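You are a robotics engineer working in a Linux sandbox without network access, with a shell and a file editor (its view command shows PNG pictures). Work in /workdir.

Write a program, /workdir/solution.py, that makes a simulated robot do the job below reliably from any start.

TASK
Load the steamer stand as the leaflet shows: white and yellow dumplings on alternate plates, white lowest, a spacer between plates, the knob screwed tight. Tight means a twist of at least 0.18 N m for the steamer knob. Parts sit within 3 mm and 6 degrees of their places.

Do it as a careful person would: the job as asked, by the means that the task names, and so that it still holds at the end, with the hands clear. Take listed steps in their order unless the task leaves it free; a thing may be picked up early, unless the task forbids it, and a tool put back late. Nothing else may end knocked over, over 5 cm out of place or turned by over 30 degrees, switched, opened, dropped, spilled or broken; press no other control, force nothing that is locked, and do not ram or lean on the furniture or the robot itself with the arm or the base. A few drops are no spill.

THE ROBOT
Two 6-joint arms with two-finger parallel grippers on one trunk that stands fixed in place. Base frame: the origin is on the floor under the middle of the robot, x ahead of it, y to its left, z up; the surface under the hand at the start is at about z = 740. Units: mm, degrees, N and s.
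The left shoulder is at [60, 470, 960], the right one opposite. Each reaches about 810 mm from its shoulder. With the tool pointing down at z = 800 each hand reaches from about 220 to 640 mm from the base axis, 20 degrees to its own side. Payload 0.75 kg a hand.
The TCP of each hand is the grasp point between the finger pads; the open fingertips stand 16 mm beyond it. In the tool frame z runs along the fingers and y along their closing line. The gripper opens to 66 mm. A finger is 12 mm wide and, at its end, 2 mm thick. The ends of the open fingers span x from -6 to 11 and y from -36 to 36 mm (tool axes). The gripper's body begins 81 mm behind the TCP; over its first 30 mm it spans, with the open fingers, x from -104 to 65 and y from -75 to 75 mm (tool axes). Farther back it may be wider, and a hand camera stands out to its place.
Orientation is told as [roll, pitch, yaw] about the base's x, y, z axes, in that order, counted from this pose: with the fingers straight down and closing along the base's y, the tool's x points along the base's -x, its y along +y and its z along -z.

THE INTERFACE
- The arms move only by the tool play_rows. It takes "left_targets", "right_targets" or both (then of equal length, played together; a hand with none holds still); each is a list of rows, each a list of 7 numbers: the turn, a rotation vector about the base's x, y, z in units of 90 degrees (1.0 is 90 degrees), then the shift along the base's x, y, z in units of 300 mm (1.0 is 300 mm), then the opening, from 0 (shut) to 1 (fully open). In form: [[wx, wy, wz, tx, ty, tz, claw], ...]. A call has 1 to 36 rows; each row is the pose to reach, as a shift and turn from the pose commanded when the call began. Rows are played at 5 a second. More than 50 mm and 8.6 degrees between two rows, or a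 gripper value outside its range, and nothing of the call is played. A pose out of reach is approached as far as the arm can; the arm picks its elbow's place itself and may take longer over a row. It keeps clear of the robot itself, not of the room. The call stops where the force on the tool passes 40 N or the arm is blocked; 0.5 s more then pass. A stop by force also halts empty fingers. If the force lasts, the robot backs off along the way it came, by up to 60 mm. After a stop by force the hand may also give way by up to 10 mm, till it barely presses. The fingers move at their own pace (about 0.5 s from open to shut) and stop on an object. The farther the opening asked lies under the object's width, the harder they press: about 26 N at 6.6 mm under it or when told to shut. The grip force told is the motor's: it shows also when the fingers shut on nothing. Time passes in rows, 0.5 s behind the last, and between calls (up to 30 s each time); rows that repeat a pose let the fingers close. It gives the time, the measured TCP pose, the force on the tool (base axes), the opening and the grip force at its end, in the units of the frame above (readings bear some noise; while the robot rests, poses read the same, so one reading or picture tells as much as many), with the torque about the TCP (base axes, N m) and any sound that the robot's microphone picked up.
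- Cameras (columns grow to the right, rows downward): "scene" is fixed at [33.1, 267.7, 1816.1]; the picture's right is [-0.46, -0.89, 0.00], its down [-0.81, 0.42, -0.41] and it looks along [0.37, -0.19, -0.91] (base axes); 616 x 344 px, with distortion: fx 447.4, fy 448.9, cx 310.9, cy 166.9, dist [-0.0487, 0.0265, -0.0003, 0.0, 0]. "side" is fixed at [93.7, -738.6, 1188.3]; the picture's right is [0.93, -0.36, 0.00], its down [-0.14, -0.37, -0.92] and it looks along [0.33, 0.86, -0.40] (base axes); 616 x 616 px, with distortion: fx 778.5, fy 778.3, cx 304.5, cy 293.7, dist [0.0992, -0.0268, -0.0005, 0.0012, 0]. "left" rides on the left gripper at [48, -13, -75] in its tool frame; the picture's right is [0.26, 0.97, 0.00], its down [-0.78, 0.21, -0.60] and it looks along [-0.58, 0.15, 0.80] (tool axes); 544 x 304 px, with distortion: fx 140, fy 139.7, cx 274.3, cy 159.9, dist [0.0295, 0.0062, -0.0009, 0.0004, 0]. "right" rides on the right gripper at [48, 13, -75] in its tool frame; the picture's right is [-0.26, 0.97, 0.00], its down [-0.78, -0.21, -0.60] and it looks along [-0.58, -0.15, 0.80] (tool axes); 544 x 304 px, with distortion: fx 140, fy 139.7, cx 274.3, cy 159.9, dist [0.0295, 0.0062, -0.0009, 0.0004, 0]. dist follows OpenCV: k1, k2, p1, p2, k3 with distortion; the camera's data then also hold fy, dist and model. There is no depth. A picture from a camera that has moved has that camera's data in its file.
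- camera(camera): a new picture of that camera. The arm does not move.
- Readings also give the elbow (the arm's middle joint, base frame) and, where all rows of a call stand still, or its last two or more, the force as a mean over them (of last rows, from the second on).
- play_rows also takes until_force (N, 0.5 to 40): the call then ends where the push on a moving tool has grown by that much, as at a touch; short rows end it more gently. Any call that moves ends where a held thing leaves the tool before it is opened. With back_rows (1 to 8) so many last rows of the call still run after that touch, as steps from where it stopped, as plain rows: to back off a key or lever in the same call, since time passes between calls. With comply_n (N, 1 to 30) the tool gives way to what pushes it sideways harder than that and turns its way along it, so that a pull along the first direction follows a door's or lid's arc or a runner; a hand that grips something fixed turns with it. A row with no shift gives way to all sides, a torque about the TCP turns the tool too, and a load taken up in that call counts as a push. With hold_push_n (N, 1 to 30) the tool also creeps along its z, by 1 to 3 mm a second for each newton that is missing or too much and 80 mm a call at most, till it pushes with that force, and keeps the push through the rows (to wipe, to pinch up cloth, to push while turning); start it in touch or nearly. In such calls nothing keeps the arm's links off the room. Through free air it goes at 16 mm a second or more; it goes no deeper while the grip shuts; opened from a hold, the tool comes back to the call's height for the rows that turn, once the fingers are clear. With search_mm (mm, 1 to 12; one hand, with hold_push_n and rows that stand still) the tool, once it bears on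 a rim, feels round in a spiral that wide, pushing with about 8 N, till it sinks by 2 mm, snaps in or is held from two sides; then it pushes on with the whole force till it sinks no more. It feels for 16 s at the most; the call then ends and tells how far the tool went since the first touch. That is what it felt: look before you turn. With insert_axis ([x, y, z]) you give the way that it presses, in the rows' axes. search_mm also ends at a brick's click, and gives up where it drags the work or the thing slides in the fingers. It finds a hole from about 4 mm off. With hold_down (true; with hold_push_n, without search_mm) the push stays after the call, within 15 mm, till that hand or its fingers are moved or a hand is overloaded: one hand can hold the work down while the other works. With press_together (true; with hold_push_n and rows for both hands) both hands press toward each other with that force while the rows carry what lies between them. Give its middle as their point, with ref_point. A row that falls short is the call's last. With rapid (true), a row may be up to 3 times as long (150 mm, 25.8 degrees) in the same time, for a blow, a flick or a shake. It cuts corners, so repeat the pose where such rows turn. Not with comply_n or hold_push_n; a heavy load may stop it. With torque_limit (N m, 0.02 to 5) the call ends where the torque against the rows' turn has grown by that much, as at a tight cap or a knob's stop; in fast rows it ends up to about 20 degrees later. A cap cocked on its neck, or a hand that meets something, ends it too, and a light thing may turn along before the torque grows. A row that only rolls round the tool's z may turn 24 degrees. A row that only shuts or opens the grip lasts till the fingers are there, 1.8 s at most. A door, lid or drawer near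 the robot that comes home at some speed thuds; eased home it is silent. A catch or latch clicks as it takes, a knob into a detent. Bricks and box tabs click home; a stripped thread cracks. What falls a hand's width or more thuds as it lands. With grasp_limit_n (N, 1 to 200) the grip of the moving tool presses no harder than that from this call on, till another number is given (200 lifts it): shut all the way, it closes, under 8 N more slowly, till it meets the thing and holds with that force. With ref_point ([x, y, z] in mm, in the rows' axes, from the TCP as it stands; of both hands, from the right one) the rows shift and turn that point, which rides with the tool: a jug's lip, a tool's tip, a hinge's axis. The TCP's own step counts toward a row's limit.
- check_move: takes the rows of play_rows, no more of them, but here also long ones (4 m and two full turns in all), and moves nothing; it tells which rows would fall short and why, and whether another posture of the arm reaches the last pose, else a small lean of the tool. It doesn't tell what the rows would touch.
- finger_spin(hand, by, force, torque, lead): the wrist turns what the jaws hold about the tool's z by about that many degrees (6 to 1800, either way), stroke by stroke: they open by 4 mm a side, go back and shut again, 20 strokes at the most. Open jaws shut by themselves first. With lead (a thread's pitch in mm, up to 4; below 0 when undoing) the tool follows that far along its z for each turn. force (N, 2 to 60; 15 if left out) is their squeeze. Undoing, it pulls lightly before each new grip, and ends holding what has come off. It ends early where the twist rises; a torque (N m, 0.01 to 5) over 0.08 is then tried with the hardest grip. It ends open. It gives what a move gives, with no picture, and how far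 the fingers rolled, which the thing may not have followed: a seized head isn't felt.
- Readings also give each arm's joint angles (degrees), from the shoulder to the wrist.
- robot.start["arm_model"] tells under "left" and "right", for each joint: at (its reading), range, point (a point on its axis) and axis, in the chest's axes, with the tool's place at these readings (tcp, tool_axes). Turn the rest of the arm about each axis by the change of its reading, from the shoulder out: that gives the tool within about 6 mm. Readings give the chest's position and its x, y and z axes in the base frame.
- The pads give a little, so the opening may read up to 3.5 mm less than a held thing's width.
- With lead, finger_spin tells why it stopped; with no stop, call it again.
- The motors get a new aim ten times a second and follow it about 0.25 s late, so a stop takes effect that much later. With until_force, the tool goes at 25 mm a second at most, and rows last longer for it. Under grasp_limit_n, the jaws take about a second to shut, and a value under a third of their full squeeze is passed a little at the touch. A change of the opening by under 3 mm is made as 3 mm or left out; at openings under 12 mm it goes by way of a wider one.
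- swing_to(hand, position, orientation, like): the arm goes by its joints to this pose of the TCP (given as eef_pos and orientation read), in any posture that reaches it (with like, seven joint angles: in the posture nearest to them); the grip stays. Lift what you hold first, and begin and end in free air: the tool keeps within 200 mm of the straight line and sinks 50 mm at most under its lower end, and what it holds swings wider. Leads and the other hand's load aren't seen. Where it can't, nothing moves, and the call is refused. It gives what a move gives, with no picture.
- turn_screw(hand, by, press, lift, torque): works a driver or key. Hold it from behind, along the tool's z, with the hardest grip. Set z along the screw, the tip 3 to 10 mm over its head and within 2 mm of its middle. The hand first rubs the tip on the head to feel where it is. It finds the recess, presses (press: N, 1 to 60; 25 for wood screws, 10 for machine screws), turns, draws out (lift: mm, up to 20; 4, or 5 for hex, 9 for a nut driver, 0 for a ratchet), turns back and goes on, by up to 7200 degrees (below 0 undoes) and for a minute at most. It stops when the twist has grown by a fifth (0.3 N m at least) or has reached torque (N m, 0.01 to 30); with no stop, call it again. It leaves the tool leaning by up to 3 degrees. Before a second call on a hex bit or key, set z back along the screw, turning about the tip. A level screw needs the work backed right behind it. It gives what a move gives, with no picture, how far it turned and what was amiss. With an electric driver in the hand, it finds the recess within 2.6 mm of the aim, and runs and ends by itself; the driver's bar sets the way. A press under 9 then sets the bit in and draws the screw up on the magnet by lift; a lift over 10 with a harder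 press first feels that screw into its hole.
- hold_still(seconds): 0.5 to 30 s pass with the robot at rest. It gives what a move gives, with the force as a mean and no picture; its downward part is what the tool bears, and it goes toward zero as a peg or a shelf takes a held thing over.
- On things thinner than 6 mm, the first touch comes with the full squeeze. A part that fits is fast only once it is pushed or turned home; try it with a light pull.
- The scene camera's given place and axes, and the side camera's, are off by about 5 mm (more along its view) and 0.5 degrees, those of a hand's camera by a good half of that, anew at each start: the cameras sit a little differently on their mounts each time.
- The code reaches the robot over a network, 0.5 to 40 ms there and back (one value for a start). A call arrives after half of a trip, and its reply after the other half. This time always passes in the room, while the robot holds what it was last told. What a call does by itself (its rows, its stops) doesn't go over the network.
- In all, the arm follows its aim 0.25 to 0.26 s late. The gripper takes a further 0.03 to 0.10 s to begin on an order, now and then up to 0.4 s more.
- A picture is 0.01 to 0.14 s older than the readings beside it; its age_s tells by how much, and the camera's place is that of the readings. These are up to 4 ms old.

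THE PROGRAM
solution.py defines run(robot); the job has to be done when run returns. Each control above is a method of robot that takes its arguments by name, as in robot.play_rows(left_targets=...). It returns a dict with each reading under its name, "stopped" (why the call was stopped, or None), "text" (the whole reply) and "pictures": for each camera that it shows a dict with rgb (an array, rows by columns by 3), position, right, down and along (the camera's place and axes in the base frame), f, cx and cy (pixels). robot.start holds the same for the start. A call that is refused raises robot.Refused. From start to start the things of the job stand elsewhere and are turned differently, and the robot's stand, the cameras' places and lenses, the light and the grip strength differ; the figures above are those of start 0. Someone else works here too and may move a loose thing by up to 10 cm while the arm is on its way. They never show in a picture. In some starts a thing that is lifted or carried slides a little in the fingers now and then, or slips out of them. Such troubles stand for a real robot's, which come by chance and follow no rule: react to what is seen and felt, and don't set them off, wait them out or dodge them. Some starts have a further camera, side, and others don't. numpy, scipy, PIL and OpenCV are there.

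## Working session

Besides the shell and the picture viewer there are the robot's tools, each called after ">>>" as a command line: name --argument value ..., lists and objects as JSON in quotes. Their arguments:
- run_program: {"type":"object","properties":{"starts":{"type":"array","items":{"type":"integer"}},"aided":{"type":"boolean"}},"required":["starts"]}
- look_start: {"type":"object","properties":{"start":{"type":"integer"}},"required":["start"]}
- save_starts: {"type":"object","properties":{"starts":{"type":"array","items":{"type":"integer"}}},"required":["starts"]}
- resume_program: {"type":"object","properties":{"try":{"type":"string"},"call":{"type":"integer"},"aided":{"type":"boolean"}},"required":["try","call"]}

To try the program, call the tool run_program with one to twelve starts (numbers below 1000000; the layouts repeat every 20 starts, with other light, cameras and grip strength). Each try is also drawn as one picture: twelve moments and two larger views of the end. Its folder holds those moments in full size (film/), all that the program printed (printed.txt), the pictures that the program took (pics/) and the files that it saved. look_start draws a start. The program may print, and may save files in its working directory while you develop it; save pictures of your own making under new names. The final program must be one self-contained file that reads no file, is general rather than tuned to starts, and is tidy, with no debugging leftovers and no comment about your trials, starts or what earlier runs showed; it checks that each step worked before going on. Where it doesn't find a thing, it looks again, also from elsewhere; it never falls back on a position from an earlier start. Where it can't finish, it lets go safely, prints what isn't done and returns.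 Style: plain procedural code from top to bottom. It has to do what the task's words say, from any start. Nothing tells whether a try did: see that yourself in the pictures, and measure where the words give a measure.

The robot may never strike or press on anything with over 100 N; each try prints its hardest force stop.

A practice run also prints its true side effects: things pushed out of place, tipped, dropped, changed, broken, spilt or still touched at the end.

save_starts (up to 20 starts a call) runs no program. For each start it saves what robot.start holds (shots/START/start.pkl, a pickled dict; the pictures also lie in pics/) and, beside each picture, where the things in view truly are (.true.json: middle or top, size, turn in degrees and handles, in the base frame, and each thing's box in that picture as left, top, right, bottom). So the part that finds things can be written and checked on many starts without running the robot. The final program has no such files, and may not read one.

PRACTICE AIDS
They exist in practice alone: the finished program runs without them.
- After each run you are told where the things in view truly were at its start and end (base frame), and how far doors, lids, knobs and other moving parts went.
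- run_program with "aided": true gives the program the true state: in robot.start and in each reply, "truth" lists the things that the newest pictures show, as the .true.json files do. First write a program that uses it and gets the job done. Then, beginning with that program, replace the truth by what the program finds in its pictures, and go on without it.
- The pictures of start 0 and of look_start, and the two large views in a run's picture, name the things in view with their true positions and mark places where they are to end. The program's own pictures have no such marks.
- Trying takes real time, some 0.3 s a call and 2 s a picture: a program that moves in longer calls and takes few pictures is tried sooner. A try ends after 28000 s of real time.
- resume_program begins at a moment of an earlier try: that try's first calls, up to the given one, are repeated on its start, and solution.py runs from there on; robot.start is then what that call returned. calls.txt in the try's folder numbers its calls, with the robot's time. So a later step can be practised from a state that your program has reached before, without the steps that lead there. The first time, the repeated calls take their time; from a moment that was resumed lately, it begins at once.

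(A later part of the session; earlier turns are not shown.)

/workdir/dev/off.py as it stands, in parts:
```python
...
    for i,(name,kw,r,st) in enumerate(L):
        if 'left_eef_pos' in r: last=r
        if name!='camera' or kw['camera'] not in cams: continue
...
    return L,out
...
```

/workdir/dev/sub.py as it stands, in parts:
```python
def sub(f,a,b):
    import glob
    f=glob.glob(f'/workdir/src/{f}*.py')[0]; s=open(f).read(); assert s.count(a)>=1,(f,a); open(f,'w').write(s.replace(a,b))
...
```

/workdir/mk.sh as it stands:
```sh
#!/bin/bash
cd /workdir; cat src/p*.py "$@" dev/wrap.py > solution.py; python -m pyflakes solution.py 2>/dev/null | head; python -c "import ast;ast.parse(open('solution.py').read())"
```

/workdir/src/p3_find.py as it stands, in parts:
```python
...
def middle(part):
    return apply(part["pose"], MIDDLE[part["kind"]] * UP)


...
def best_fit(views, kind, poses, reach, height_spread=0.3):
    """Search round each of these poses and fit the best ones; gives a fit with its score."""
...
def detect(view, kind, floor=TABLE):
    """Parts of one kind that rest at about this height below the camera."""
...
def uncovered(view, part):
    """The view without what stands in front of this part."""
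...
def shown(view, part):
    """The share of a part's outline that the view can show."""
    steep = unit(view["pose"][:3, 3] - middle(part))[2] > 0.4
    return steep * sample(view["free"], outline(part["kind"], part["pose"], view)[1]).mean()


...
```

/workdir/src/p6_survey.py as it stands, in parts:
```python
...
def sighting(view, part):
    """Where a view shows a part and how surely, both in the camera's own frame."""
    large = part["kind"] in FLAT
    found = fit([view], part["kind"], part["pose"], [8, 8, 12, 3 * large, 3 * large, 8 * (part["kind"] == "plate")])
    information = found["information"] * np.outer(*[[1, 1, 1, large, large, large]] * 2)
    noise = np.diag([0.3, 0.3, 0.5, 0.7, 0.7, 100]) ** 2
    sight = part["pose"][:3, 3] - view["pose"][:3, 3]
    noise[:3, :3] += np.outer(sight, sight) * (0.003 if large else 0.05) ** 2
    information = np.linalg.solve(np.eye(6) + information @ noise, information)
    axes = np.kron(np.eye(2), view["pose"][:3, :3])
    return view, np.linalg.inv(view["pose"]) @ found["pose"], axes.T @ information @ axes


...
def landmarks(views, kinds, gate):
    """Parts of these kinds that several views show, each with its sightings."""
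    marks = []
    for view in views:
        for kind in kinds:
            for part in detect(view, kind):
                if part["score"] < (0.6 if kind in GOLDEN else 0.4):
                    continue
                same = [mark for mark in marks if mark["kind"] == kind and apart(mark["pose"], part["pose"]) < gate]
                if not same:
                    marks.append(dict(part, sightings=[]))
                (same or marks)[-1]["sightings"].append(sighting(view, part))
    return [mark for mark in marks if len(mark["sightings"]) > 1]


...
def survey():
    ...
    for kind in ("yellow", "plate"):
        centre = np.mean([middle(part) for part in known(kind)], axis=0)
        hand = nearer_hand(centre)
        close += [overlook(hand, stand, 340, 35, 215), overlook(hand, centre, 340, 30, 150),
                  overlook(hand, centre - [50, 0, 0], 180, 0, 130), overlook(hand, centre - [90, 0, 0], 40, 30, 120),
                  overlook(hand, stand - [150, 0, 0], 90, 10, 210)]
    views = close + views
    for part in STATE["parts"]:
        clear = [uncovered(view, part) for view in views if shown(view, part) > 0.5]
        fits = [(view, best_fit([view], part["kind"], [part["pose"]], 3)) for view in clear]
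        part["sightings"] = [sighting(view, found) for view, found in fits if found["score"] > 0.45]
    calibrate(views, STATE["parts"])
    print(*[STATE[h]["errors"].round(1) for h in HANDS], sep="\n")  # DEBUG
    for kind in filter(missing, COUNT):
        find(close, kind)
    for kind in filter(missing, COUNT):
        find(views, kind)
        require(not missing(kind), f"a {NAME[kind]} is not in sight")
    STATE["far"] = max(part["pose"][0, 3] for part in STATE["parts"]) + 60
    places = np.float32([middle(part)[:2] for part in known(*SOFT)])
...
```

```bash
cd /workdir && cat dev/off.py && cat dev/sub.py && cat runs/016_start20/trace.txt | head -30; ls runs/016_start20; cat runs/016_start20/calls.txt | cut -c1-150 | tail -30
```

```text
"""offline helpers: load the sources, replay recorded pictures"""
import pickle, glob, numpy as np, cv2, types, json
np.set_printoptions(suppress=True,precision=2,linewidth=200)
for f in sorted(glob.glob('/workdir/src/p*.py')): exec(compile(open(f).read(),f,'exec'))
LOG=[]
def fake_init():
    STATE.clear()
    for h in HANDS: STATE[h]={'mounts':[],'holds':None,'errors':np.zeros(18)}
    STATE['parts']=[]; STATE['sightings']=[]; STATE['marks']=[]
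def fake_look(r,cam):
    for h in HANDS:
        STATE[h]['joints']=inverse(h,frame(r[h+'_eef_pos'],Rotation.from_euler('xyz',r[h+'_orientation'],degrees=True).as_matrix()@about(1,180)))
        STATE[h]['width']=r[h+'_grip_width']
    STATE['robot']=types.SimpleNamespace(camera=lambda camera:r)
    v=look(cam); v['raw']=r['pictures'][cam]['rgb']; return v
def overlay(v,items,centre=None,half=40,size=400,gamma=.8):
    if centre is None: centre=outline(*items[0],v)[1].mean(0)
    Z=size/2/half; M=np.array([[1/Z,0,centre[0]-half],[0,1/Z,centre[1]-half]])
    im=cv2.warpAffine(v['raw'],M,(size,size),flags=cv2.INTER_CUBIC|cv2.WARP_INVERSE_MAP); im=(255*(im/255.)**gamma).astype(np.uint8)
    fr=cv2.warpAffine(v['free'],M,(size,size),flags=cv2.INTER_LINEAR|cv2.WARP_INVERSE_MAP)
    im[fr<.5,2]=np.minimum(im[fr<.5,2].astype(int)+45,255)
    for k,p in items:
        for u in (outline(k,p,v)[1]-centre+half)*Z:
            if abs(u).max()<5000: cv2.circle(im,(int(round(u[0])),int(round(u[1]))),1,(255,0,0),-1)
    return im
def sheet(ims,n,name='v/a.png'):
    ims=list(ims)
    while len(ims)%n: ims.append(ims[0]*0)
    cv2.imwrite('/workdir/'+name,np.vstack([np.hstack(ims[i:i+n]) for i in range(0,len(ims),n)])[...,::-1])
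def logviews(run,cams=('left','right')):
    L=pickle.load(open(sorted(glob.glob(f'/workdir/runs/{run}*/log.pkl'),key=len)[0],'rb')); fake_init(); last=L[0][2]; out=[]
    for i,(name,kw,r,st) in enumerate(L):
        if 'left_eef_pos' in r: last=r
        if name!='camera' or kw['camera'] not in cams: continue
        [STATE[h].update(errors=st[h]['errors']) for h in HANDS]; v=fake_look({**last,**r},kw['camera']); v['call']=i; v['st']=st; v['truth']=r.get('truth'); out.append(v)
    return L,out
def label(im,t):
    im=im.copy(); cv2.putText(im,str(t),(3,14),0,.45,(255,255,0),1); return im
def sub(f,a,b):
    import glob
    f=glob.glob(f'/workdir/src/{f}*.py')[0]; s=open(f).read(); assert s.count(a)>=1,(f,a); open(f,'w').write(s.replace(a,b))
def redef(name,text):
    import glob,re
    for f in glob.glob('/workdir/src/p*.py'):
        s=open(f).read(); m=re.search(r'^def %s\(.*?(?=\n\n\n|\n*\Z)'%name,s,re.S|re.M)
        if m:
            if text.strip(): s=s[:m.start()]+text.strip('\n')+s[m.end():]
            else: s=s[:m.start()-3]+s[m.end():]
            open(f,'w').write(s); return
    raise KeyError(name)
  find plate (458,264,754)0.93 (258,471,754)0.77 (482,481,754)0.74 (267,272,754)0.70 (482,-208,753)0.25 (505,-282,753)0.22
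  find stand (409,3,745)0.68
  find yellow (472,-300,756)0.97 (418,-281,756)0.97 (514,-192,756)0.96 (458,-172,756)0.96 (438,-225,756)0.96 (492,-247,756)0.96 (281,75,756)0.29 (280,78,756)0.29
Traceback (most recent call last):
  File "solution.py", line 1572, in run
    with contextlib.redirect_stdout(buf): _run(Logged(robot))
                                          ~~~~^^^^^^^^^^^^^^^
  File "solution.py", line 1536, in run
    while steps and persist(steps[0][1], steps[0][2:]):
                    ~~~~~~~^^^^^^^^^^^^^^^^^^^^^^^^^^^
  File "solution.py", line 1518, in persist
    step(*arguments)
    ~~~~^^^^^^^^^^^^
  File "solution.py", line 1036, in survey
    calibrate(views, STATE["parts"])
    ~~~~~~~~~^^^^^^^^^^^^^^^^^^^^^^^
  File "solution.py", line 971, in calibrate
    misses = np.c_[view["trials"][:, :3] @ place - seen[:3, 3],
                   ~~~~^^^^^^^^^^
KeyError: 'trials'
calls.txt
film
film.png
log.pkl
pics
printed.txt
solution.py
trace.txt
22 41.9 s camera
23 44.0 s play_rows
24 44.0 s camera
25 46.2 s play_rows
26 46.2 s camera
27 49.2 s play_rows
28 49.2 s camera
29 52.5 s play_rows
30 52.5 s camera
31 85.4 s play_rows
32 85.5 s camera
33 87.9 s play_rows
34 87.9 s camera
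35 93.1 s play_rows
36 93.2 s camera
37 98.0 s play_rows
38 98.0 s camera
39 100.6 s play_rows
40 100.6 s camera
41 104.8 s play_rows
42 109.6 s play_rows
43 109.7 s camera
44 112.7 s play_rows
45 112.7 s camera
46 117.9 s play_rows
47 117.9 s camera
48 122.5 s play_rows
49 122.6 s camera
50 125.8 s play_rows
51 125.8 s camera
```

View /workdir/runs/016_start20/film.png

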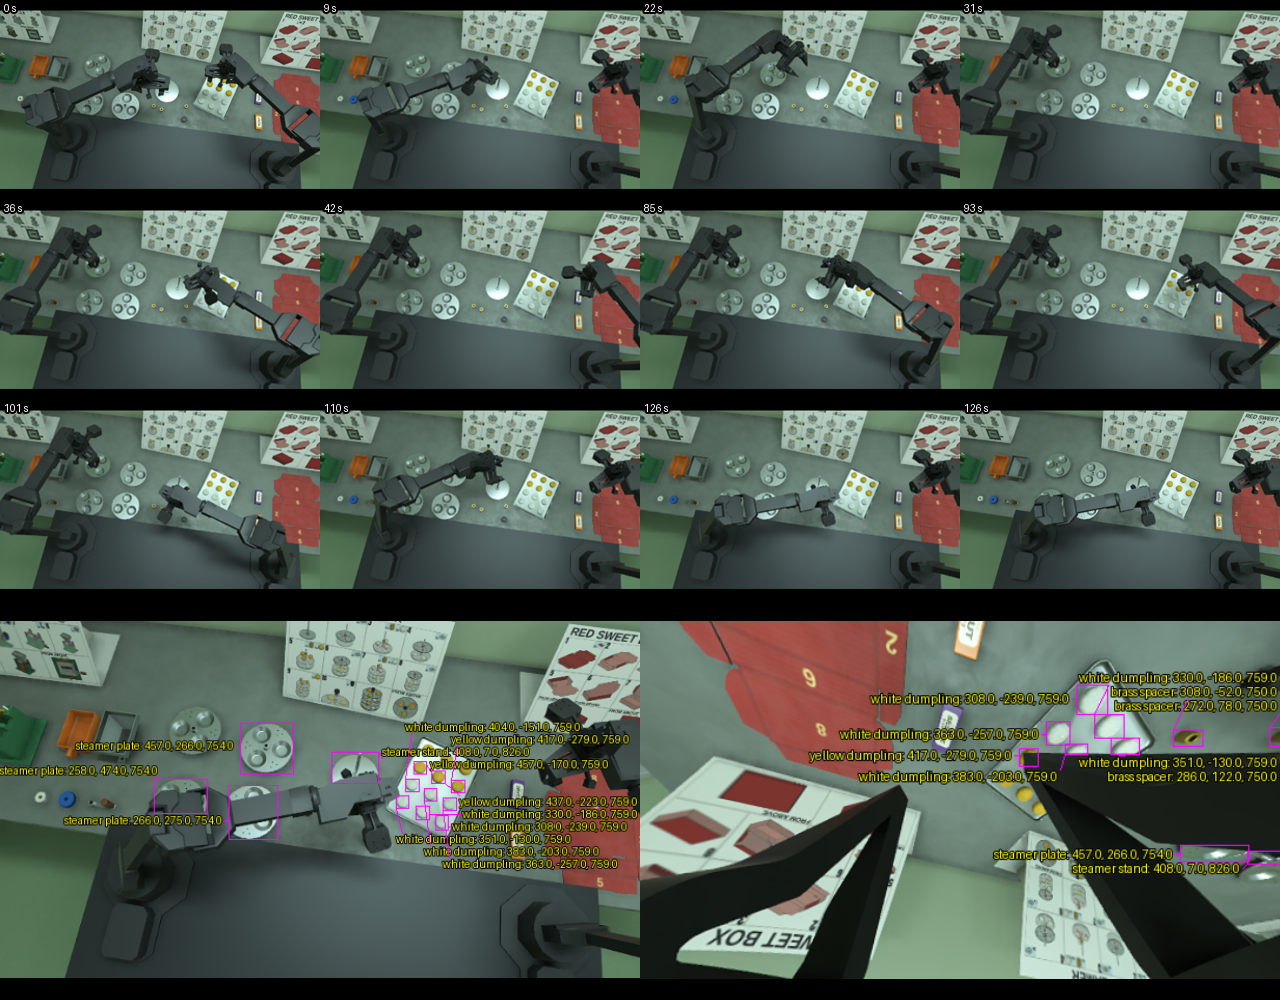

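```bash
cd /workdir && cat > dev/e1.py <<'E'
import sys; sys.path.insert(0,'dev')
exec(open('dev/off.py').read())
ims=[]
for run in ('016_start20','016_start23'):
    L,V=logviews(run)
    for i,(n,kw,r,st) in enumerate(L[:9]):
        print(i,n,list(kw)[:1],r.get('clock'),r['left_eef_pos'],r['left_contact_force'],r['right_eef_pos'],r['right_contact_force'])
    for v in V[:14]:
        print(v['call'],v['hand'],[(middle(p).round(0),round(p['score'],2)) for p in detect(v,'stand')])
E
python3 dev/e1.py; ls runs/016_start20/film
```

```text
0 start [] 0.0 [264.9, 118.1, 1071.3] [0.3, 0.1, -0.9] [383.1, -166.5, 984.0] [0.5, 0.4, -0.4]
1 play_rows ['right_targets'] 2.4 [264.9, 118.1, 1071.3] [-2.8, 5.3, -4.4] [382.2, -412.2, 1009.7] [11.9, 3.1, 3.9]
2 play_rows ['left_targets'] 8.8 [399.2, 59.6, 967.3] [-1.6, 2.8, 1.5] [382.3, -412.2, 1009.6] [11.8, 2.1, 3.1]
00_0s.png
01_9s.png
02_22s.png
03_31s.png
04_36s.png
05_42s.png
06_85s.png
07_93s.png
08_101s.png
09_110s.png
10_126s.png
11_126s.pngTraceback (most recent call last):
  File "/workdir/dev/e1.py", line 7, in <module>
    print(i,n,list(kw)[:1],r.get('clock'),r['left_eef_pos'],r['left_contact_force'],r['right_eef_pos'],r['right_contact_force'])
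                                          ~^^^^^^^^^^^^^^^^
KeyError: 'left_eef_pos'
```

```bash
cd /workdir && sed -i "s/r\['left_eef_pos'\],r\['left_contact_force'\],r\['right_eef_pos'\],r\['right_contact_force'\]/r.get('left_eef_pos'),len(list(kw.values())[0]) if kw else 0/" dev/e1.py && python3 dev/e1.py; python3 -c "
import cv2,numpy as np
ims=[cv2.imread(f'runs/016_start{s}/film/'+sorted(__import__('os').listdir(f'runs/016_start{s}/film'))[k]) for s in (20,23) for k in (0,1,2)]
print(ims[0].shape)
ims=[cv2.resize(i[70:260,220:440],None,fx=2,fy=2) for i in ims]
cv2.imwrite('v/a.png',np.vstack([np.hstack(ims[:3]),np.hstack(ims[3:])]))"
```

```text
0 start [] 0.0 [264.9, 118.1, 1071.3] 0
1 play_rows ['right_targets'] 2.4 [264.9, 118.1, 1071.3] 9
2 play_rows ['left_targets'] 8.8 [399.2, 59.6, 967.3] 29
3 camera ['camera'] None None 4
4 play_rows ['left_targets'] 11.4 [380.0, 200.1, 969.7] 10
5 camera ['camera'] None None 4
6 play_rows ['left_targets'] 14.5 [380.6, 379.6, 969.8] 12
7 camera ['camera'] None None 4
8 play_rows ['left_targets'] 16.7 [380.2, 201.3, 972.9] 8
3 left [(array([414.,   8., 746.]), np.float32(0.47))]
5 left []
7 left []
9 left []
11 left [(array([428.,  20., 746.]), np.float32(0.39))]
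13 left [(array([410.,  29., 746.]), np.float32(0.45))]
15 left [(array([260., 296., 746.]), np.float32(0.36)), (array([401.,  42., 746.]), np.float32(0.5))]
18 right [(array([405.,   8., 746.]), np.float32(0.49))]
20 right []
22 right []
24 right []
26 right [(array([402.,   4., 746.]), np.float32(0.6))]
28 right [(array([411.,  14., 746.]), np.float32(0.48))]
30 right []
0 start [] 0.0 [338.9, 102.1, 1011.5] 0
1 play_rows ['right_targets'] 2.4 [338.7, 102.2, 1011.6] 9
2 play_rows ['left_targets'] 8.8 [400.7, 58.7, 968.6] 29
3 camera ['camera'] None None 4
4 play_rows ['left_targets'] 11.4 [380.2, 200.4, 969.0] 10
5 camera ['camera'] None None 4
6 play_rows ['left_targets'] 14.5 [381.6, 380.1, 970.6] 12
7 camera ['camera'] None None 4
8 play_rows ['left_targets'] 16.7 [378.5, 200.7, 966.9] 8
3 left [(array([496., -46., 746.]), np.float32(0.62))]
5 left []
7 left []
9 left []
11 left [(array([502., -46., 746.]), np.float32(0.66))]
13 left [(array([496., -43., 746.]), np.float32(0.6))]
15 left [(array([500., 404., 746.]), np.float32(0.37))]
18 right [(array([489., -35., 746.]), np.float32(0.44))]
20 right []
22 right []
24 right [(array([519., -35., 746.]), np.float32(0.52))]
26 right [(array([500., -45., 746.]), np.float32(0.68))]
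28 right [(array([501., -48., 746.]), np.float32(0.45))]
30 right [(array([529., -32., 746.]), np.float32(0.38))]
(400, 640, 3)
```

View /workdir/v/a.png

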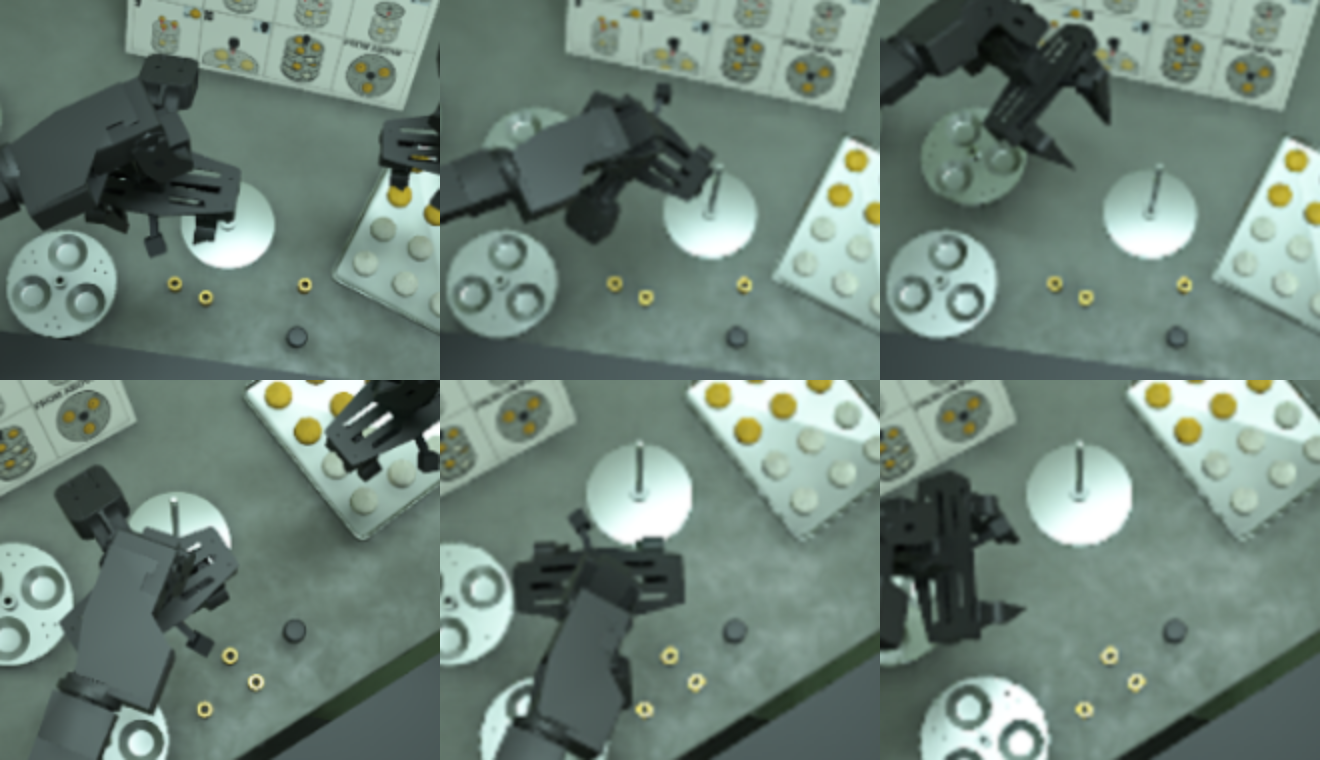

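```bash
cd /workdir && cat > /tmp/e.py <<'E'
import sys; sys.path.insert(0,'dev')
from sub import *
sub('p6','''    return view, np.linalg.inv(view["pose"]) @ found["pose"], axes.T @ information @ axes''','''    return np.linalg.inv(view["pose"]) @ found["pose"], axes.T @ information @ axes''')
sub('p6','''.append(sighting(view, part))''','''.append((view, *sighting(view, part)))''')
sub('p6','''        clear = [uncovered(view, part) for view in views if shown(view, part) > 0.5]
        fits = [(view, best_fit([view], part["kind"], [part["pose"]], 3)) for view in clear]
        part["sightings"] = [sighting(view, found) for view, found in fits if found["score"] > 0.45]
''','''        part["sightings"] = []
        for view in views:
            if shown(view, part) > 0.5:
                clear = uncovered(view, part)
                found = best_fit([clear], part["kind"], [part["pose"]], 3)
                if found["score"] > 0.45:
                    part["sightings"].append((view, *sighting(clear, found)))
''')
E
python3 /tmp/e.py && ./mk.sh
```

```text
(no output)
```

>>> run_program --starts '[20,21,23,24]'

```text
start 20: the program ran to its end; ended at 490 s after 259 calls; force stops 0; side effects: none; picture: runs/017_start20/film.png
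truly, at the start (base frame, mm): steamer stand middle [384.0, 64.0, 826.0], turned -95.0 degrees; steamer plate middle [266.0, 275.0, 754.0], turned -90.0 degrees; white dumpling middle [351.0, -130.0, 759.0], turned 5.0 degrees; white dumpling middle [330.0, -186.0, 759.0], turned 31.0 degrees; white dumpling middle [308.0, -239.0, 759.0], turned -72.0 degrees; brass spacer middle [286.0, 122.0, 750.0], turned -115.0 degrees; steamer plate middle [457.0, 266.0, 754.0], turned -60.0 degrees; yellow dumpling middle [457.0, -170.0, 759.0], turned -18.0 degrees; yellow dumpling middle [437.0, -223.0, 759.0], turned -177.0 degrees; yellow dumpling middle [417.0, -279.0, 759.0], turned 103.0 degrees; brass spacer middle [272.0, 78.0, 750.0], turned -75.0 degrees; steamer plate middle [258.0, 474.0, 754.0], turned -40.0 degrees; white dumpling middle [404.0, -151.0, 759.0], turned -142.0 degrees; white dumpling middle [383.0, -203.0, 759.0], turned -8.0 degrees; white dumpling middle [363.0, -257.0, 759.0], turned 32.0 degrees; brass spacer middle [308.0, -52.0, 750.0], turned -90.0 degrees
truly, at the end (base frame, mm): steamer stand middle [384.0, 64.0, 826.0], turned -95.0 degrees; steamer plate middle [266.0, 275.0, 754.0], turned -90.0 degrees; white dumpling middle [351.0, -130.0, 759.0], turned 5.0 degrees; white dumpling middle [330.0, -186.0, 759.0], turned 31.0 degrees; white dumpling middle [308.0, -239.0, 759.0], turned -72.0 degrees; brass spacer middle [286.0, 122.0, 750.0], turned -115.0 degrees; steamer plate middle [456.0, 254.0, 754.0], turned -60.0 degrees; yellow dumpling middle [457.0, -170.0, 759.0], turned -18.0 degrees; yellow dumpling middle [437.0, -223.0, 759.0], turned -177.0 degrees; yellow dumpling middle [417.0, -279.0, 759.0], turned 103.0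 degrees; brass spacer middle [272.0, 78.0, 750.0], turned -75.0 degrees; steamer plate middle [258.0, 474.0, 754.0], turned -40.0 degrees; white dumpling middle [404.0, -151.0, 759.0], turned -142.0 degrees; white dumpling middle [383.0, -203.0, 759.0], turned -8.0 degrees; white dumpling middle [363.0, -257.0, 759.0], turned 32.0 degrees; brass spacer middle [308.0, -52.0, 750.0], turned -90.0 degrees
Mishap: the stand is not where it was.
Mishap: the stand is not where it was.
Mishap: the stand is not where it was.
Mishap: the stand is not where it was.
Mishap: the stand is not where it was.
Mishap: the stand is not where it was.
Not done: put on plate 1; put a spacer on plate 1; put a white dumpling on plate 1; put a white dumpling on pl
calls 260 pics 86 cpu 107

start 21: the program ran to its end; ended at 592 s after 313 calls; force stops 4, the hardest at 40 N; side effects: none; picture: runs/017_start21/film.png
truly, at the start (base frame, mm): steamer stand middle [471.0, 15.0, 826.0], turned -74.0 degrees; steamer plate middle [308.0, 213.0, 754.0], turned -85.0 degrees; white dumpling middle [326.0, -208.0, 759.0], turned 31.0 degrees; white dumpling middle [333.0, -268.0, 759.0], turned 57.0 degrees; white dumpling middle [337.0, -324.0, 759.0], turned -45.0 degrees; brass spacer middle [324.0, -8.0, 750.0], turned -126.0 degrees; steamer plate middle [508.0, 229.0, 754.0], turned -71.0 degrees; yellow dumpling middle [438.0, -196.0, 759.0], turned 9.0 degrees; yellow dumpling middle [445.0, -252.0, 759.0], turned -150.0 degrees; yellow dumpling middle [452.0, -311.0, 759.0], turned 129.0 degrees; brass spacer middle [278.0, 60.0, 750.0], turned -67.0 degrees; steamer plate middle [316.0, 405.0, 754.0], turned -40.0 degrees; white dumpling middle [382.0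, -203.0, 759.0], turned -115.0 degrees; white dumpling middle [388.0, -259.0, 759.0], turned 19.0 degrees; white dumpling middle [394.0, -316.0, 759.0], turned 59.0 degrees; brass spacer middle [269.0, 20.0, 750.0], turned -89.0 degrees
truly, at the end (base frame, mm): steamer stand middle [423.0, -64.0, 826.0], turned -88.0 degrees; steamer plate middle [315.0, 242.0, 754.0], turned -48.0 degrees; white dumpling middle [326.0, -208.0, 759.0], turned 31.0 degrees; white dumpling middle [333.0, -268.0, 759.0], turned 57.0 degrees; white dumpling middle [337.0, -324.0, 759.0], turned -45.0 degrees; brass spacer middle [324.0, -8.0, 750.0], turned -126.0 degrees; steamer plate middle [508.0, 229.0, 754.0], turned -71.0 degrees; yellow dumpling middle [438.0, -196.0, 759.0], turned 9.0 degrees; yellow dumpling middle [445.0, -252.0, 759.0], turned -150.0 degrees; yellow dumpling middle [452.0, -311.0, 759.0], turned 129.0 degrees; brass spacer middle [278.0, 60.0, 750.0], turned -67.0 degrees; steamer plate middle [316.0, 405.0, 754.0], turned -40.0 degrees; white dumpling middle [382.0, -203.0, 759.0], turned -115.0 degrees; white dumpling middle [388.0, -259.0, 759.0], turned 19.0 degrees; white dumpling middle [394.0, -316.0, 759.0], turned 59.0 degrees; brass spacer middle [269.0, 20.0, 750.0], turned -89.0 degrees
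Mishap: the stand slipped out of the fingers.
Mishap: the stand is not where it was.
Mishap: the stand is not where it was.
Mishap: the stand is not where it was.
Mishap: the stand is not where it was.
Mishap: the stand is not where it was.
Mishap: the plate is not where it was.
Not done: put on plate 1; put a spacer on plate 1; put a white dumpling on plate 1; put a white dumpling on pl
calls 314 pics 96 cpu 142

start 23: the program ran to its end; ended at 508 s after 247 calls; force stops 0; side effects: none; picture: runs/017_start23/film.png
truly, at the start (base frame, mm): steamer stand middle [459.0, 15.0, 826.0], turned -108.0 degrees; steamer plate middle [298.0, 212.0, 754.0], turned -95.0 degrees; white dumpling middle [381.0, -208.0, 759.0], turned 30.0 degrees; white dumpling middle [386.0, -268.0, 759.0], turned 56.0 degrees; white dumpling middle [390.0, -325.0, 759.0], turned -46.0 degrees; brass spacer middle [267.0, 94.0, 750.0], turned -78.0 degrees; steamer plate middle [498.0, 225.0, 754.0], turned -65.0 degrees; yellow dumpling middle [494.0, -199.0, 759.0], turned 8.0 degrees; yellow dumpling middle [499.0, -255.0, 759.0], turned -152.0 degrees; yellow dumpling middle [505.0, -314.0, 759.0], turned 128.0 degrees; brass spacer middle [305.0, 35.0, 750.0], turned -87.0 degrees; steamer plate middle [308.0, 422.0, 754.0], turned -37.0 degrees; white dumpling middle [438.0, -204.0, 759.0], turned -117.0 degrees; white dumpling middle [442.0, -260.0, 759.0], turned 18.0 degrees; white dumpling middle [446.0, -318.0, 759.0], turned 57.0 degrees; brass spacer middle [262.0, 25.0, 750.0], turned -99.0 degrees
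truly, at the end (base frame, mm): steamer stand middle [401.0, -60.0, 826.0], turned -107.0 degrees; steamer plate middle [339.0, 259.0, 754.0], turned -80.0 degrees; white dumpling middle [381.0, -208.0, 759.0], turned 30.0 degrees; white dumpling middle [386.0, -268.0, 759.0], turned 56.0 degrees; white dumpling middle [390.0, -325.0, 759.0], turned -46.0 degrees; brass spacer middle [267.0, 94.0, 750.0], turned -78.0 degrees; steamer plate middle [498.0, 225.0, 754.0], turned -65.0 degrees; yellow dumpling middle [494.0, -199.0, 759.0], turned 8.0 degrees; yellow dumpling middle [499.0, -255.0, 759.0], turned -152.0 degrees; yellow dumpling middle [505.0, -314.0, 759.0], turned 128.0 degrees; brass spacer middle [305.0, 35.0, 750.0], turned -87.0 degrees; steamer plate middle [308.0, 422.0, 754.0], turned -37.0 degrees; white dumpling middle [438.0, -204.0, 759.0], turned -117.0 degrees; white dumpling middle [442.0, -260.0, 759.0], turned 18.0 degrees; white dumpling middle [446.0, -318.0, 759.0], turned 57.0 degrees; brass spacer middle [262.0, 25.0, 750.0], turned -99.0 degrees
Mishap: the stand is not where it was.
Mishap: the stand is not where it was.
Mishap: the stand is not where it was.
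Mishap: the hand is held up on its way down.
Mishap: the stand is not where it was.
Mishap: the stand is not where it was.
Not done: put on plate 1; put a spacer on plate 1; put a white dumpling on plate 1; put a white dumpling on pl
calls 248 pics 81 cpu 126

start 24: the program ran to its end; ended at 533 s after 285 calls; force stops 0; side effects: none; picture: runs/017_start24/film.png
truly, at the start (base frame, mm): steamer stand middle [448.0, -59.0, 826.0], turned -116.0 degrees; steamer plate middle [316.0, 175.0, 754.0], turned -90.0 degrees; white dumpling middle [341.0, -274.0, 759.0], turned 29.0 degrees; white dumpling middle [345.0, -334.0, 759.0], turned 55.0 degrees; white dumpling middle [348.0, -391.0, 759.0], turned -47.0 degrees; brass spacer middle [264.0, 66.0, 750.0], turned -61.0 degrees; steamer plate middle [527.0, 185.0, 754.0], turned -82.0 degrees; yellow dumpling middle [453.0, -266.0, 759.0], turned 7.0 degrees; yellow dumpling middle [458.0, -322.0, 759.0], turned -152.0 degrees; yellow dumpling middle [463.0, -381.0, 759.0], turned 127.0 degrees; brass spacer middle [254.0, 2.0, 750.0], turned -88.0 degrees; steamer plate middle [316.0, 355.0, 754.0], turned -40.0 degrees; white dumpling middle [397.0, -271.0, 759.0], turned -117.0 degrees; white dumpling middle [401.0, -327.0, 759.0], turned 17.0 degrees; white dumpling middle [405.0, -384.0, 759.0], turned 57.0 degrees; brass spacer middle [236.0, -40.0, 750.0], turned -65.0 degrees
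truly, at the end (base frame, mm): steamer stand middle [443.0, -79.0, 826.0], turned -116.0 degrees; steamer plate middle [316.0, 175.0, 754.0], turned -90.0 degrees; white dumpling middle [341.0, -274.0, 759.0], turned 29.0 degrees; white dumpling middle [345.0, -334.0, 759.0], turned 55.0 degrees; white dumpling middle [348.0, -391.0, 759.0], turned -47.0 degrees; brass spacer middle [264.0, 66.0, 750.0], turned -61.0 degrees; steamer plate middle [495.0, 120.0, 754.0], turned -91.0 degrees; yellow dumpling middle [453.0, -266.0, 759.0], turned 7.0 degrees; yellow dumpling middle [458.0, -322.0, 759.0], turned -152.0 degrees; yellow dumpling middle [463.0, -381.0, 759.0], turned 127.0 degrees; brass spacer middle [254.0, 2.0, 750.0], turned -88.0 degrees; steamer plate middle [316.0, 355.0, 754.0], turned -40.0 degrees; white dumpling middle [397.0, -271.0, 759.0], turned -117.0 degrees; white dumpling middle [401.0, -327.0, 759.0], turned 17.0 degrees; white dumpling middle [405.0, -384.0, 759.0], turned 57.0 degrees; brass spacer middle [236.0, -40.0, 750.0], turned -65.0 degrees
Mishap: the stand is not where it was.
Mishap: the stand is not where it was.
Mishap: the stand is not where it was.
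Mishap: the stand is not where it was.
Mishap: the stand is not where it was.
Mishap: the stand is not where it was.
Not done: put on plate 1; put a spacer on plate 1; put a white dumpling on plate 1; put a white dumpling on pl
calls 286 pics 90 cpu 98
```

```bash
cd /workdir; head -50 runs/017_start20/trace.txt | cut -c1-170; echo; head -75 runs/017_start21/trace.txt | cut -c1-170
```

```text
  find plate (457,264,754)0.92 (258,472,754)0.78 (482,481,754)0.75 (267,272,754)0.73 (482,-205,753)0.26 (365,-165,753)0.25
  find stand (385,60,745)0.60
  find yellow (471,-301,756)0.97 (417,-282,756)0.97 (457,-173,756)0.96 (513,-193,756)0.96 (491,-248,756)0.96 (437,-226,756)0.96 (280,74,756)0.29 (280,74,756)0.29
[-1.1 -0.3 -0.1  4.2  0.2 -3.   2.3 -3.  -1.6  0.2 -0.3 -0.3  0.9  1.3  0.1 -0.2  0.2  0.2]
[ 0.6  0.6 -0.1 -2.2 -0.6 -1.6  0.4 -2.2 12.2 -0.1 -0.2 -0.1 -0.9 -1.3 -0.2 -0.2 -0.5  0.1]
  find knob (235,-50,765)0.87 (711,41,753)0.31L (710,40,753)0.29L
  find spacer (273,75,749)0.84 (286,119,749)0.78 (309,-55,750)0.65 (653,107,748)0.39L (638,-98,748)0.26L
  find white (405,-156,756)0.78 (351,-135,756)0.76 (331,-188,755)0.68 (384,-204,756)0.60 (365,-259,756)0.53 (310,-240,756)0.52 (234,-44,756)0.48 (406,-448,756)0.27
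stand spot [385.42  61.4  740.  ] [385.42  61.4  745.93]
  locate 53 left stand [385.5   61.16 739.91] [ 0.09 -0.24] yaw 0.0 score 0.54 share 0.71
== take plate 54 left head 40 tilt 47
  locate 56 left plate [457.6  264.24 740.37] [-0.04 -0.33] yaw 30.1 score 0.85 share 0.94
  width 18.0
  gauge 63 [ 0.45  0.28 -0.54] [0.2  0.   0.08] share 0.88 0.88 width 18.0
  gauge 66 [ 0.17 -0.52  0.1 ] [-0.73  0.35 -0.05] share 0.88 0.88 width 18.0
  locate 67 right stand [378.    53.66 739.93] [-7.5 -7.5] yaw 0.0 score 0.00 share 0.00
Mishap: the stand is not where it was.
  gauge 71 [-0.2   0.53  0.05] [ 0.71 -0.26  0.08] share 0.91 0.91 width 18.0
  set down [0.78 0.11 0.49]
  locate 80 left plate [455.93 250.72 740.07] [0.21 0.41] yaw 29.4 score 0.80 share 0.86
  locate 90 left plate [455.96 251.07 740.19] [0.03 0.34] yaw 29.4 score 0.88 share 0.93
  locate 90 left plate [481.98 481.67 740.59] [-0.27 -0.49] yaw 90.7 score 0.67 share 0.81
  locate 90 left plate [266.39 272.86 740.1 ] [-0.28 -0.03] yaw 0.1 score 0.78 share 0.86
  locate 90 right knob [235.4  -50.33 739.62] [-0.04 -0.04] yaw 0.0 score 0.93 share 0.92
  locate 90 left spacer [272.8   75.32 739.81] [-0.97 -0.56] yaw 0.0 score 0.83 share 0.66
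  locate 90 left spacer [286.26 119.57 739.59] [-0.48 -0.11] yaw 0.0 score 0.85 share 0.67
  locate 90 right spacer [309.08 -54.88 739.89] [-0.73  0.18] yaw 0.0 score 0.69 share 0.66
  locate 90 right white [ 351.45 -135.36  743.76] [-0.14  0.26] yaw 0.0 score 0.68 share 0.60
  locate 90 left stand [385.07  60.89 739.44] [-0.43 -0.27] yaw 0.0 score 0.74 share 0.77
  locate 92 left stand [385.29  61.35 739.92] [0.22 0.46] yaw 0.0 score 0.56 share 0.71
== take plate 93 left head -100 tilt 47
  locate 94 left plate [456.02 251.13 740.08] [0.06 0.06] yaw 29.5 score 0.95 share 1.00
  width 18.3
  gauge 101 [ 0.32 -0.01 -0.19] [0.02 0.31 0.14] share 0.99 0.99 width 18.3
  gauge 104 [-0.05  0.02  0.1 ] [0.15 0.07 0.13] share 0.94 0.94 width 18.3
  locate 105 right stand [377.79  53.85 739.93] [-7.5 -7.5] yaw 0.0 score 0.00 share 0.00
Mishap: the stand is not where it was.
  gauge 109 [ 0.08 -0.02 -0.15] [-0.19 -0.04 -0.08] share 1.00 1.00 width 18.3
  set down [ 2.49 -0.3   0.39]
  locate 118 left plate [459.94 251.05 740.14] [ 2.64 -0.48] yaw 30.1 score 0.94 share 0.99
  locate 128 left plate [459.79 250.97 740.12] [-0.15 -0.09] yaw 30.1 score 0.86 share 0.94
  locate 128 left plate [482.08 481.57 740.54] [ 0.09 -0.1 ] yaw 90.7 score 0.66 share 0.82
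  locate 128 left plate [266.31 272.91 740.  ] [-0.08  0.05] yaw 0.1 score 0.79 share 0.88
  locate 128 right knob [235.71 -50.42 739.67] [ 0.32 -0.09] yaw 0.0 score 0.93 share 0.93
  locate 128 left spacer [273.05  75.28 739.74] [ 0.24 -0.04] yaw 0.0 score 0.82 share 0.76
  locate 128 left spacer [286.33 119.62 739.6 ] [0.07 0.06] yaw 0.0 score 0.88 share 0.73
  locate 128 right spacer [309.3  -54.81 739.93] [0.22 0.06] yaw 0.0 score 0.68 share 0.63
  locate 128 right white [ 351.68 -135.37  743.72] [ 0.23 -0.01] yaw 0.0 score 0.68 share 0.57
  locate 128 left stand [385.37  60.89 739.38] [ 0.08 -0.45] yaw 0.0 score 0.76 share 0.79
  locate 130 left stand [385.14  61.71 739.9 ] [-0.23  0.81] yaw 0.0 score 0.55 share 0.70

  find plate (299,215,753)0.90 (500,232,754)0.87 (548,407,753)0.72 (306,408,754)0.70 (346,-227,753)0.26 (359,-275,754)0.16
  find stand (464,17,745)0.67 (357,-238,746)0.12
  find yellow (504,-301,756)0.96 (447,-309,756)0.96 (433,-194,756)0.96 (497,-245,756)0.95 (492,-186,756)0.95 (440,-250,756)0.95 (260,29,756)0.28 (274,69,756)0.27
[ 0.5 -0.3  0.7 -3.5  2.5  0.7 -0.9  1.3 -0.2  0.1  0.2  0.1  0.1 -1.7  1.3  0.5 -0.1 -0.1]
[ 0.7 -0.2 -0.1 -1.4  1.1  0.7  0.2 -0.2  3.3  0.2  0.1  0.1 -0.1  1.7 -0.7 -0.1  0.2  0.1]
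  find knob (288,-62,753)0.35L (663,60,753)0.32L (732,6,753)0.26L
  find spacer (270,62,750)0.88 (317,-5,749)0.81 (261,22,750)0.77 (674,-137,749)0.23L (652,33,749)0.21L
  find white (377,-200,755)0.69 (328,-265,756)0.69 (382,-255,756)0.68 (389,-312,756)0.64 (383,-255,756)0.63 (321,-205,756)0.61 (321,-205,756)0.61 (328,-324,756)0.60
  find knob (288,-61,753)0.92L (290,-59,765)0.57 (264,618,748)0.38L
stand spot [418.77 -56.04 740.  ] [463.77  18.96 745.49]
== take knob 52 left head -94 tilt 47
  locate 53 left knob [286.66 -86.69 753.46] [-0.13  0.47] yaw -92.1 score 0.92 share 0.85
  width 26.4
  gauge 59 [-0.75  0.45  0.35] [-0.08  1.24  0.07] share 0.89 0.89 width 26.4
  gauge 61 [-0.23 -0.04  0.31] [-0.04 -0.2   0.04] share 0.76 0.76 width 26.4
  set down [-0.14 -1.63  2.16]
  locate 70 left knob [ 298.76 -130.84  739.88] [0.34 0.37] yaw -100.0 score 0.75 share 0.65
== take stand 71 left head -20 tilt 30
  locate 74 left stand [463.7   18.93 739.42] [-0.07 -0.03] yaw 0.0 score 0.44 share 0.62
  width 7.5
  gauge 80 [0.53 0.45 1.31] [0.   0.36 0.  ] share 1.00 1.00 width 7.4
  gauge 82 [-1.26  0.22  0.04] [-0.   -0.49 -0.  ] share 1.00 1.00 width 7.4
  [call 88 play_rows stopped: stopped in row 3 (left hand): the force on the tool passed its limit at 40 N (the readings are from after the stop); the commanded pose is n
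Mishap: stopped in row 3 (left hand): the force on the tool passed its limit at 40 N (the readings are from after the stop); the commanded pose is now the measured one.
  [call 90 play_rows stopped: stopped in row 3 (left hand): the force on the tool passed its limit at 40 N (the readings are from after the stop); the commanded pose is n
Mishap: stopped in row 3 (left hand): the force on the tool passed its limit at 40 N (the readings are from after the stop); the commanded pose is now the measured one.
  [call 92 play_rows stopped: stopped in row 3 (left hand): the force on the tool passed its limit at 40 N (the readings are from after the stop); the commanded pose is n
Mishap: stopped in row 3 (left hand): the force on the tool passed its limit at 40 N (the readings are from after the stop); the commanded pose is now the measured one.
  [call 94 play_rows stopped: stopped in row 3 (left hand): the force on the tool passed its limit at 40 N (the readings are from after the stop); the commanded pose is n
Mishap: the stand slipped out of the fingers.
  locate 106 right plate [298.78 216.53 739.96] [-0.03  0.14] yaw 5.0 score 0.72 share 0.85
  locate 106 right yellow [ 432.85 -192.59  743.41] [-0.21  0.09] yaw 0.0 score 0.91 share 0.90
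  locate 106 right yellow [ 497.27 -243.23  743.58] [-0.36  0.33] yaw -0.0 score 0.88 share 0.68
  locate 106 right yellow [ 491.89 -184.96  743.51] [-0.1   0.11] yaw 0.0 score 0.93 share 0.89
  locate 106 right yellow [ 439.81 -248.84  743.6 ] [-0.12  0.24] yaw 0.0 score 0.91 share 0.92
  locate 106 right spacer [270.09  62.99 740.22] [ 0.08 -0.01] yaw -0.0 score 0.88 share 0.71
  locate 106 right spacer [317.18  -5.44 739.74] [ 0.05 -0.38] yaw 0.0 score 0.89 share 0.71
  locate 106 right spacer [261.88  21.95 740.14] [ 0.49 -0.51] yaw -0.0 score 0.90 share 0.72
  locate 106 right white [ 376.25 -203.12  742.9 ] [-0.97 -2.51] yaw 0.0 score 0.69 share 0.63
  locate 106 left white [ 318.76 -209.94  743.28] [-2.59 -4.6 ] yaw 0.0 score 0.71 share 0.55
  locate 106 right knob [ 298.69 -131.23  739.86] [-0.07 -0.39] yaw -100.0 score 0.83 share 0.88
  find stand (411,-23,745)0.67
stand spot [416.85 -58.03 740.  ] [411.85 -23.03 745.49]
== take stand 107 right head 10 tilt 20
  locate 110 right stand [411.88 -23.11 739.42] [ 0.03 -0.07] yaw 0.0 score 0.61 share 0.73
  width 7.5
  gauge 116 [ 0.22 -0.68  1.43] [0.   0.26 0.  ] share 0.80 0.80 width 7.5
  gauge 118 [-0.19  0.23  0.79] [-0.01  0.   -0.  ] share 0.80 0.80 width 7.5
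  set down [ 0.38  0.1  -2.36]
  locate 124 right stand [415.98 -60.92 739.92] [-0.87 -2.89] yaw 0.0 score 0.66 share 0.78
  locate 127 left stand [415.82 -60.99 739.95] [-0.16 -0.06] yaw 0.0 score 0.57 share 0.73
== take plate 128 left head -140 tilt 47
  locate 129 left plate [298.69 216.89 740.21] [-0.08  0.36] yaw 5.1 score 0.91 share 0.92
  width 17.9
  gauge 135 [ 0.67 -0.14 -1.18] [ 0.41 -0.42  0.02] share 0.89 0.91 width 17.9
  gauge 139 [ 0.2  -0.07 -0.46] [-0.04 -0.13 -0.18] share 0.89 0.89 width 17.9
  locate 140 right stand [408.32 -68.49 740.  ] [-7.5 -7.5] yaw 0.0 score 0.02 share 0.00
Mishap: the stand is not where it was.
  gauge 144 [-0.08  0.14  0.14] [0.04 0.21 0.06] share 0.94 0.94 width 17.9
  set down [ 0.24 -1.03  1.39]
  locate 153 left plate [327.29 166.85 740.24] [-0.12 -1.64] yaw 21.0 score 0.93 share 0.96
  locate 163 left plate [327.28 166.64 739.97] [-0.   -0.22] yaw 21.1 score 0.92 share 0.96
  locate 163 left plate [546.19 409.44 739.9 ] [-0.45  0.11] yaw 81.1 score 0.63 share 0.78
  locate 163 right yellow [ 433.13 -192.44  743.64] [0.28 0.15] yaw 0.0 score 0.85 share 0.86
  locate 163 right yellow [ 491.69 -184.76  743.68] [-0.2   0.21] yaw 0.0 score 0.71 share 0.66
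  locate 163 left spacer [269.86  63.3  740.17] [-0.23  0.31] yaw -0.0 score 0.87 share 0.71
  locate 163 left spacer [317.3   -4.72 739.86] [0.12 0.72] yaw 0.0 score 0.80 share 0.67
  locate 163 left spacer [261.72  22.88 740.01] [-0.15  0.93] yaw -0.0 score 0.86 share 0.73
  locate 163 right white [ 376.98 -198.91  742.98] [0.74 4.2 ] yaw 0.0 score 0.60 share 0.74
  locate 163 right stand [415.41 -58.46 740.25] [-0.41  2.53] yaw 0.0 score 0.63 share 0.76
  locate 165 left stand [415.93 -60.8  739.96] [ 0.52 -2.35] yaw 0.0 score 0.58 share 0.71
== take plate 166 left head -130 tilt 47
  locate 167 left plate [327.3  167.09 740.35] [0.01 0.45] yaw 21.0 score 0.92 share 0.98
  width 17.2
  gauge 173 [ 0.3  -0.05 -1.37] [ 3.5 -0.1 -2.9] share 0.91 0.91 width 17.2
```

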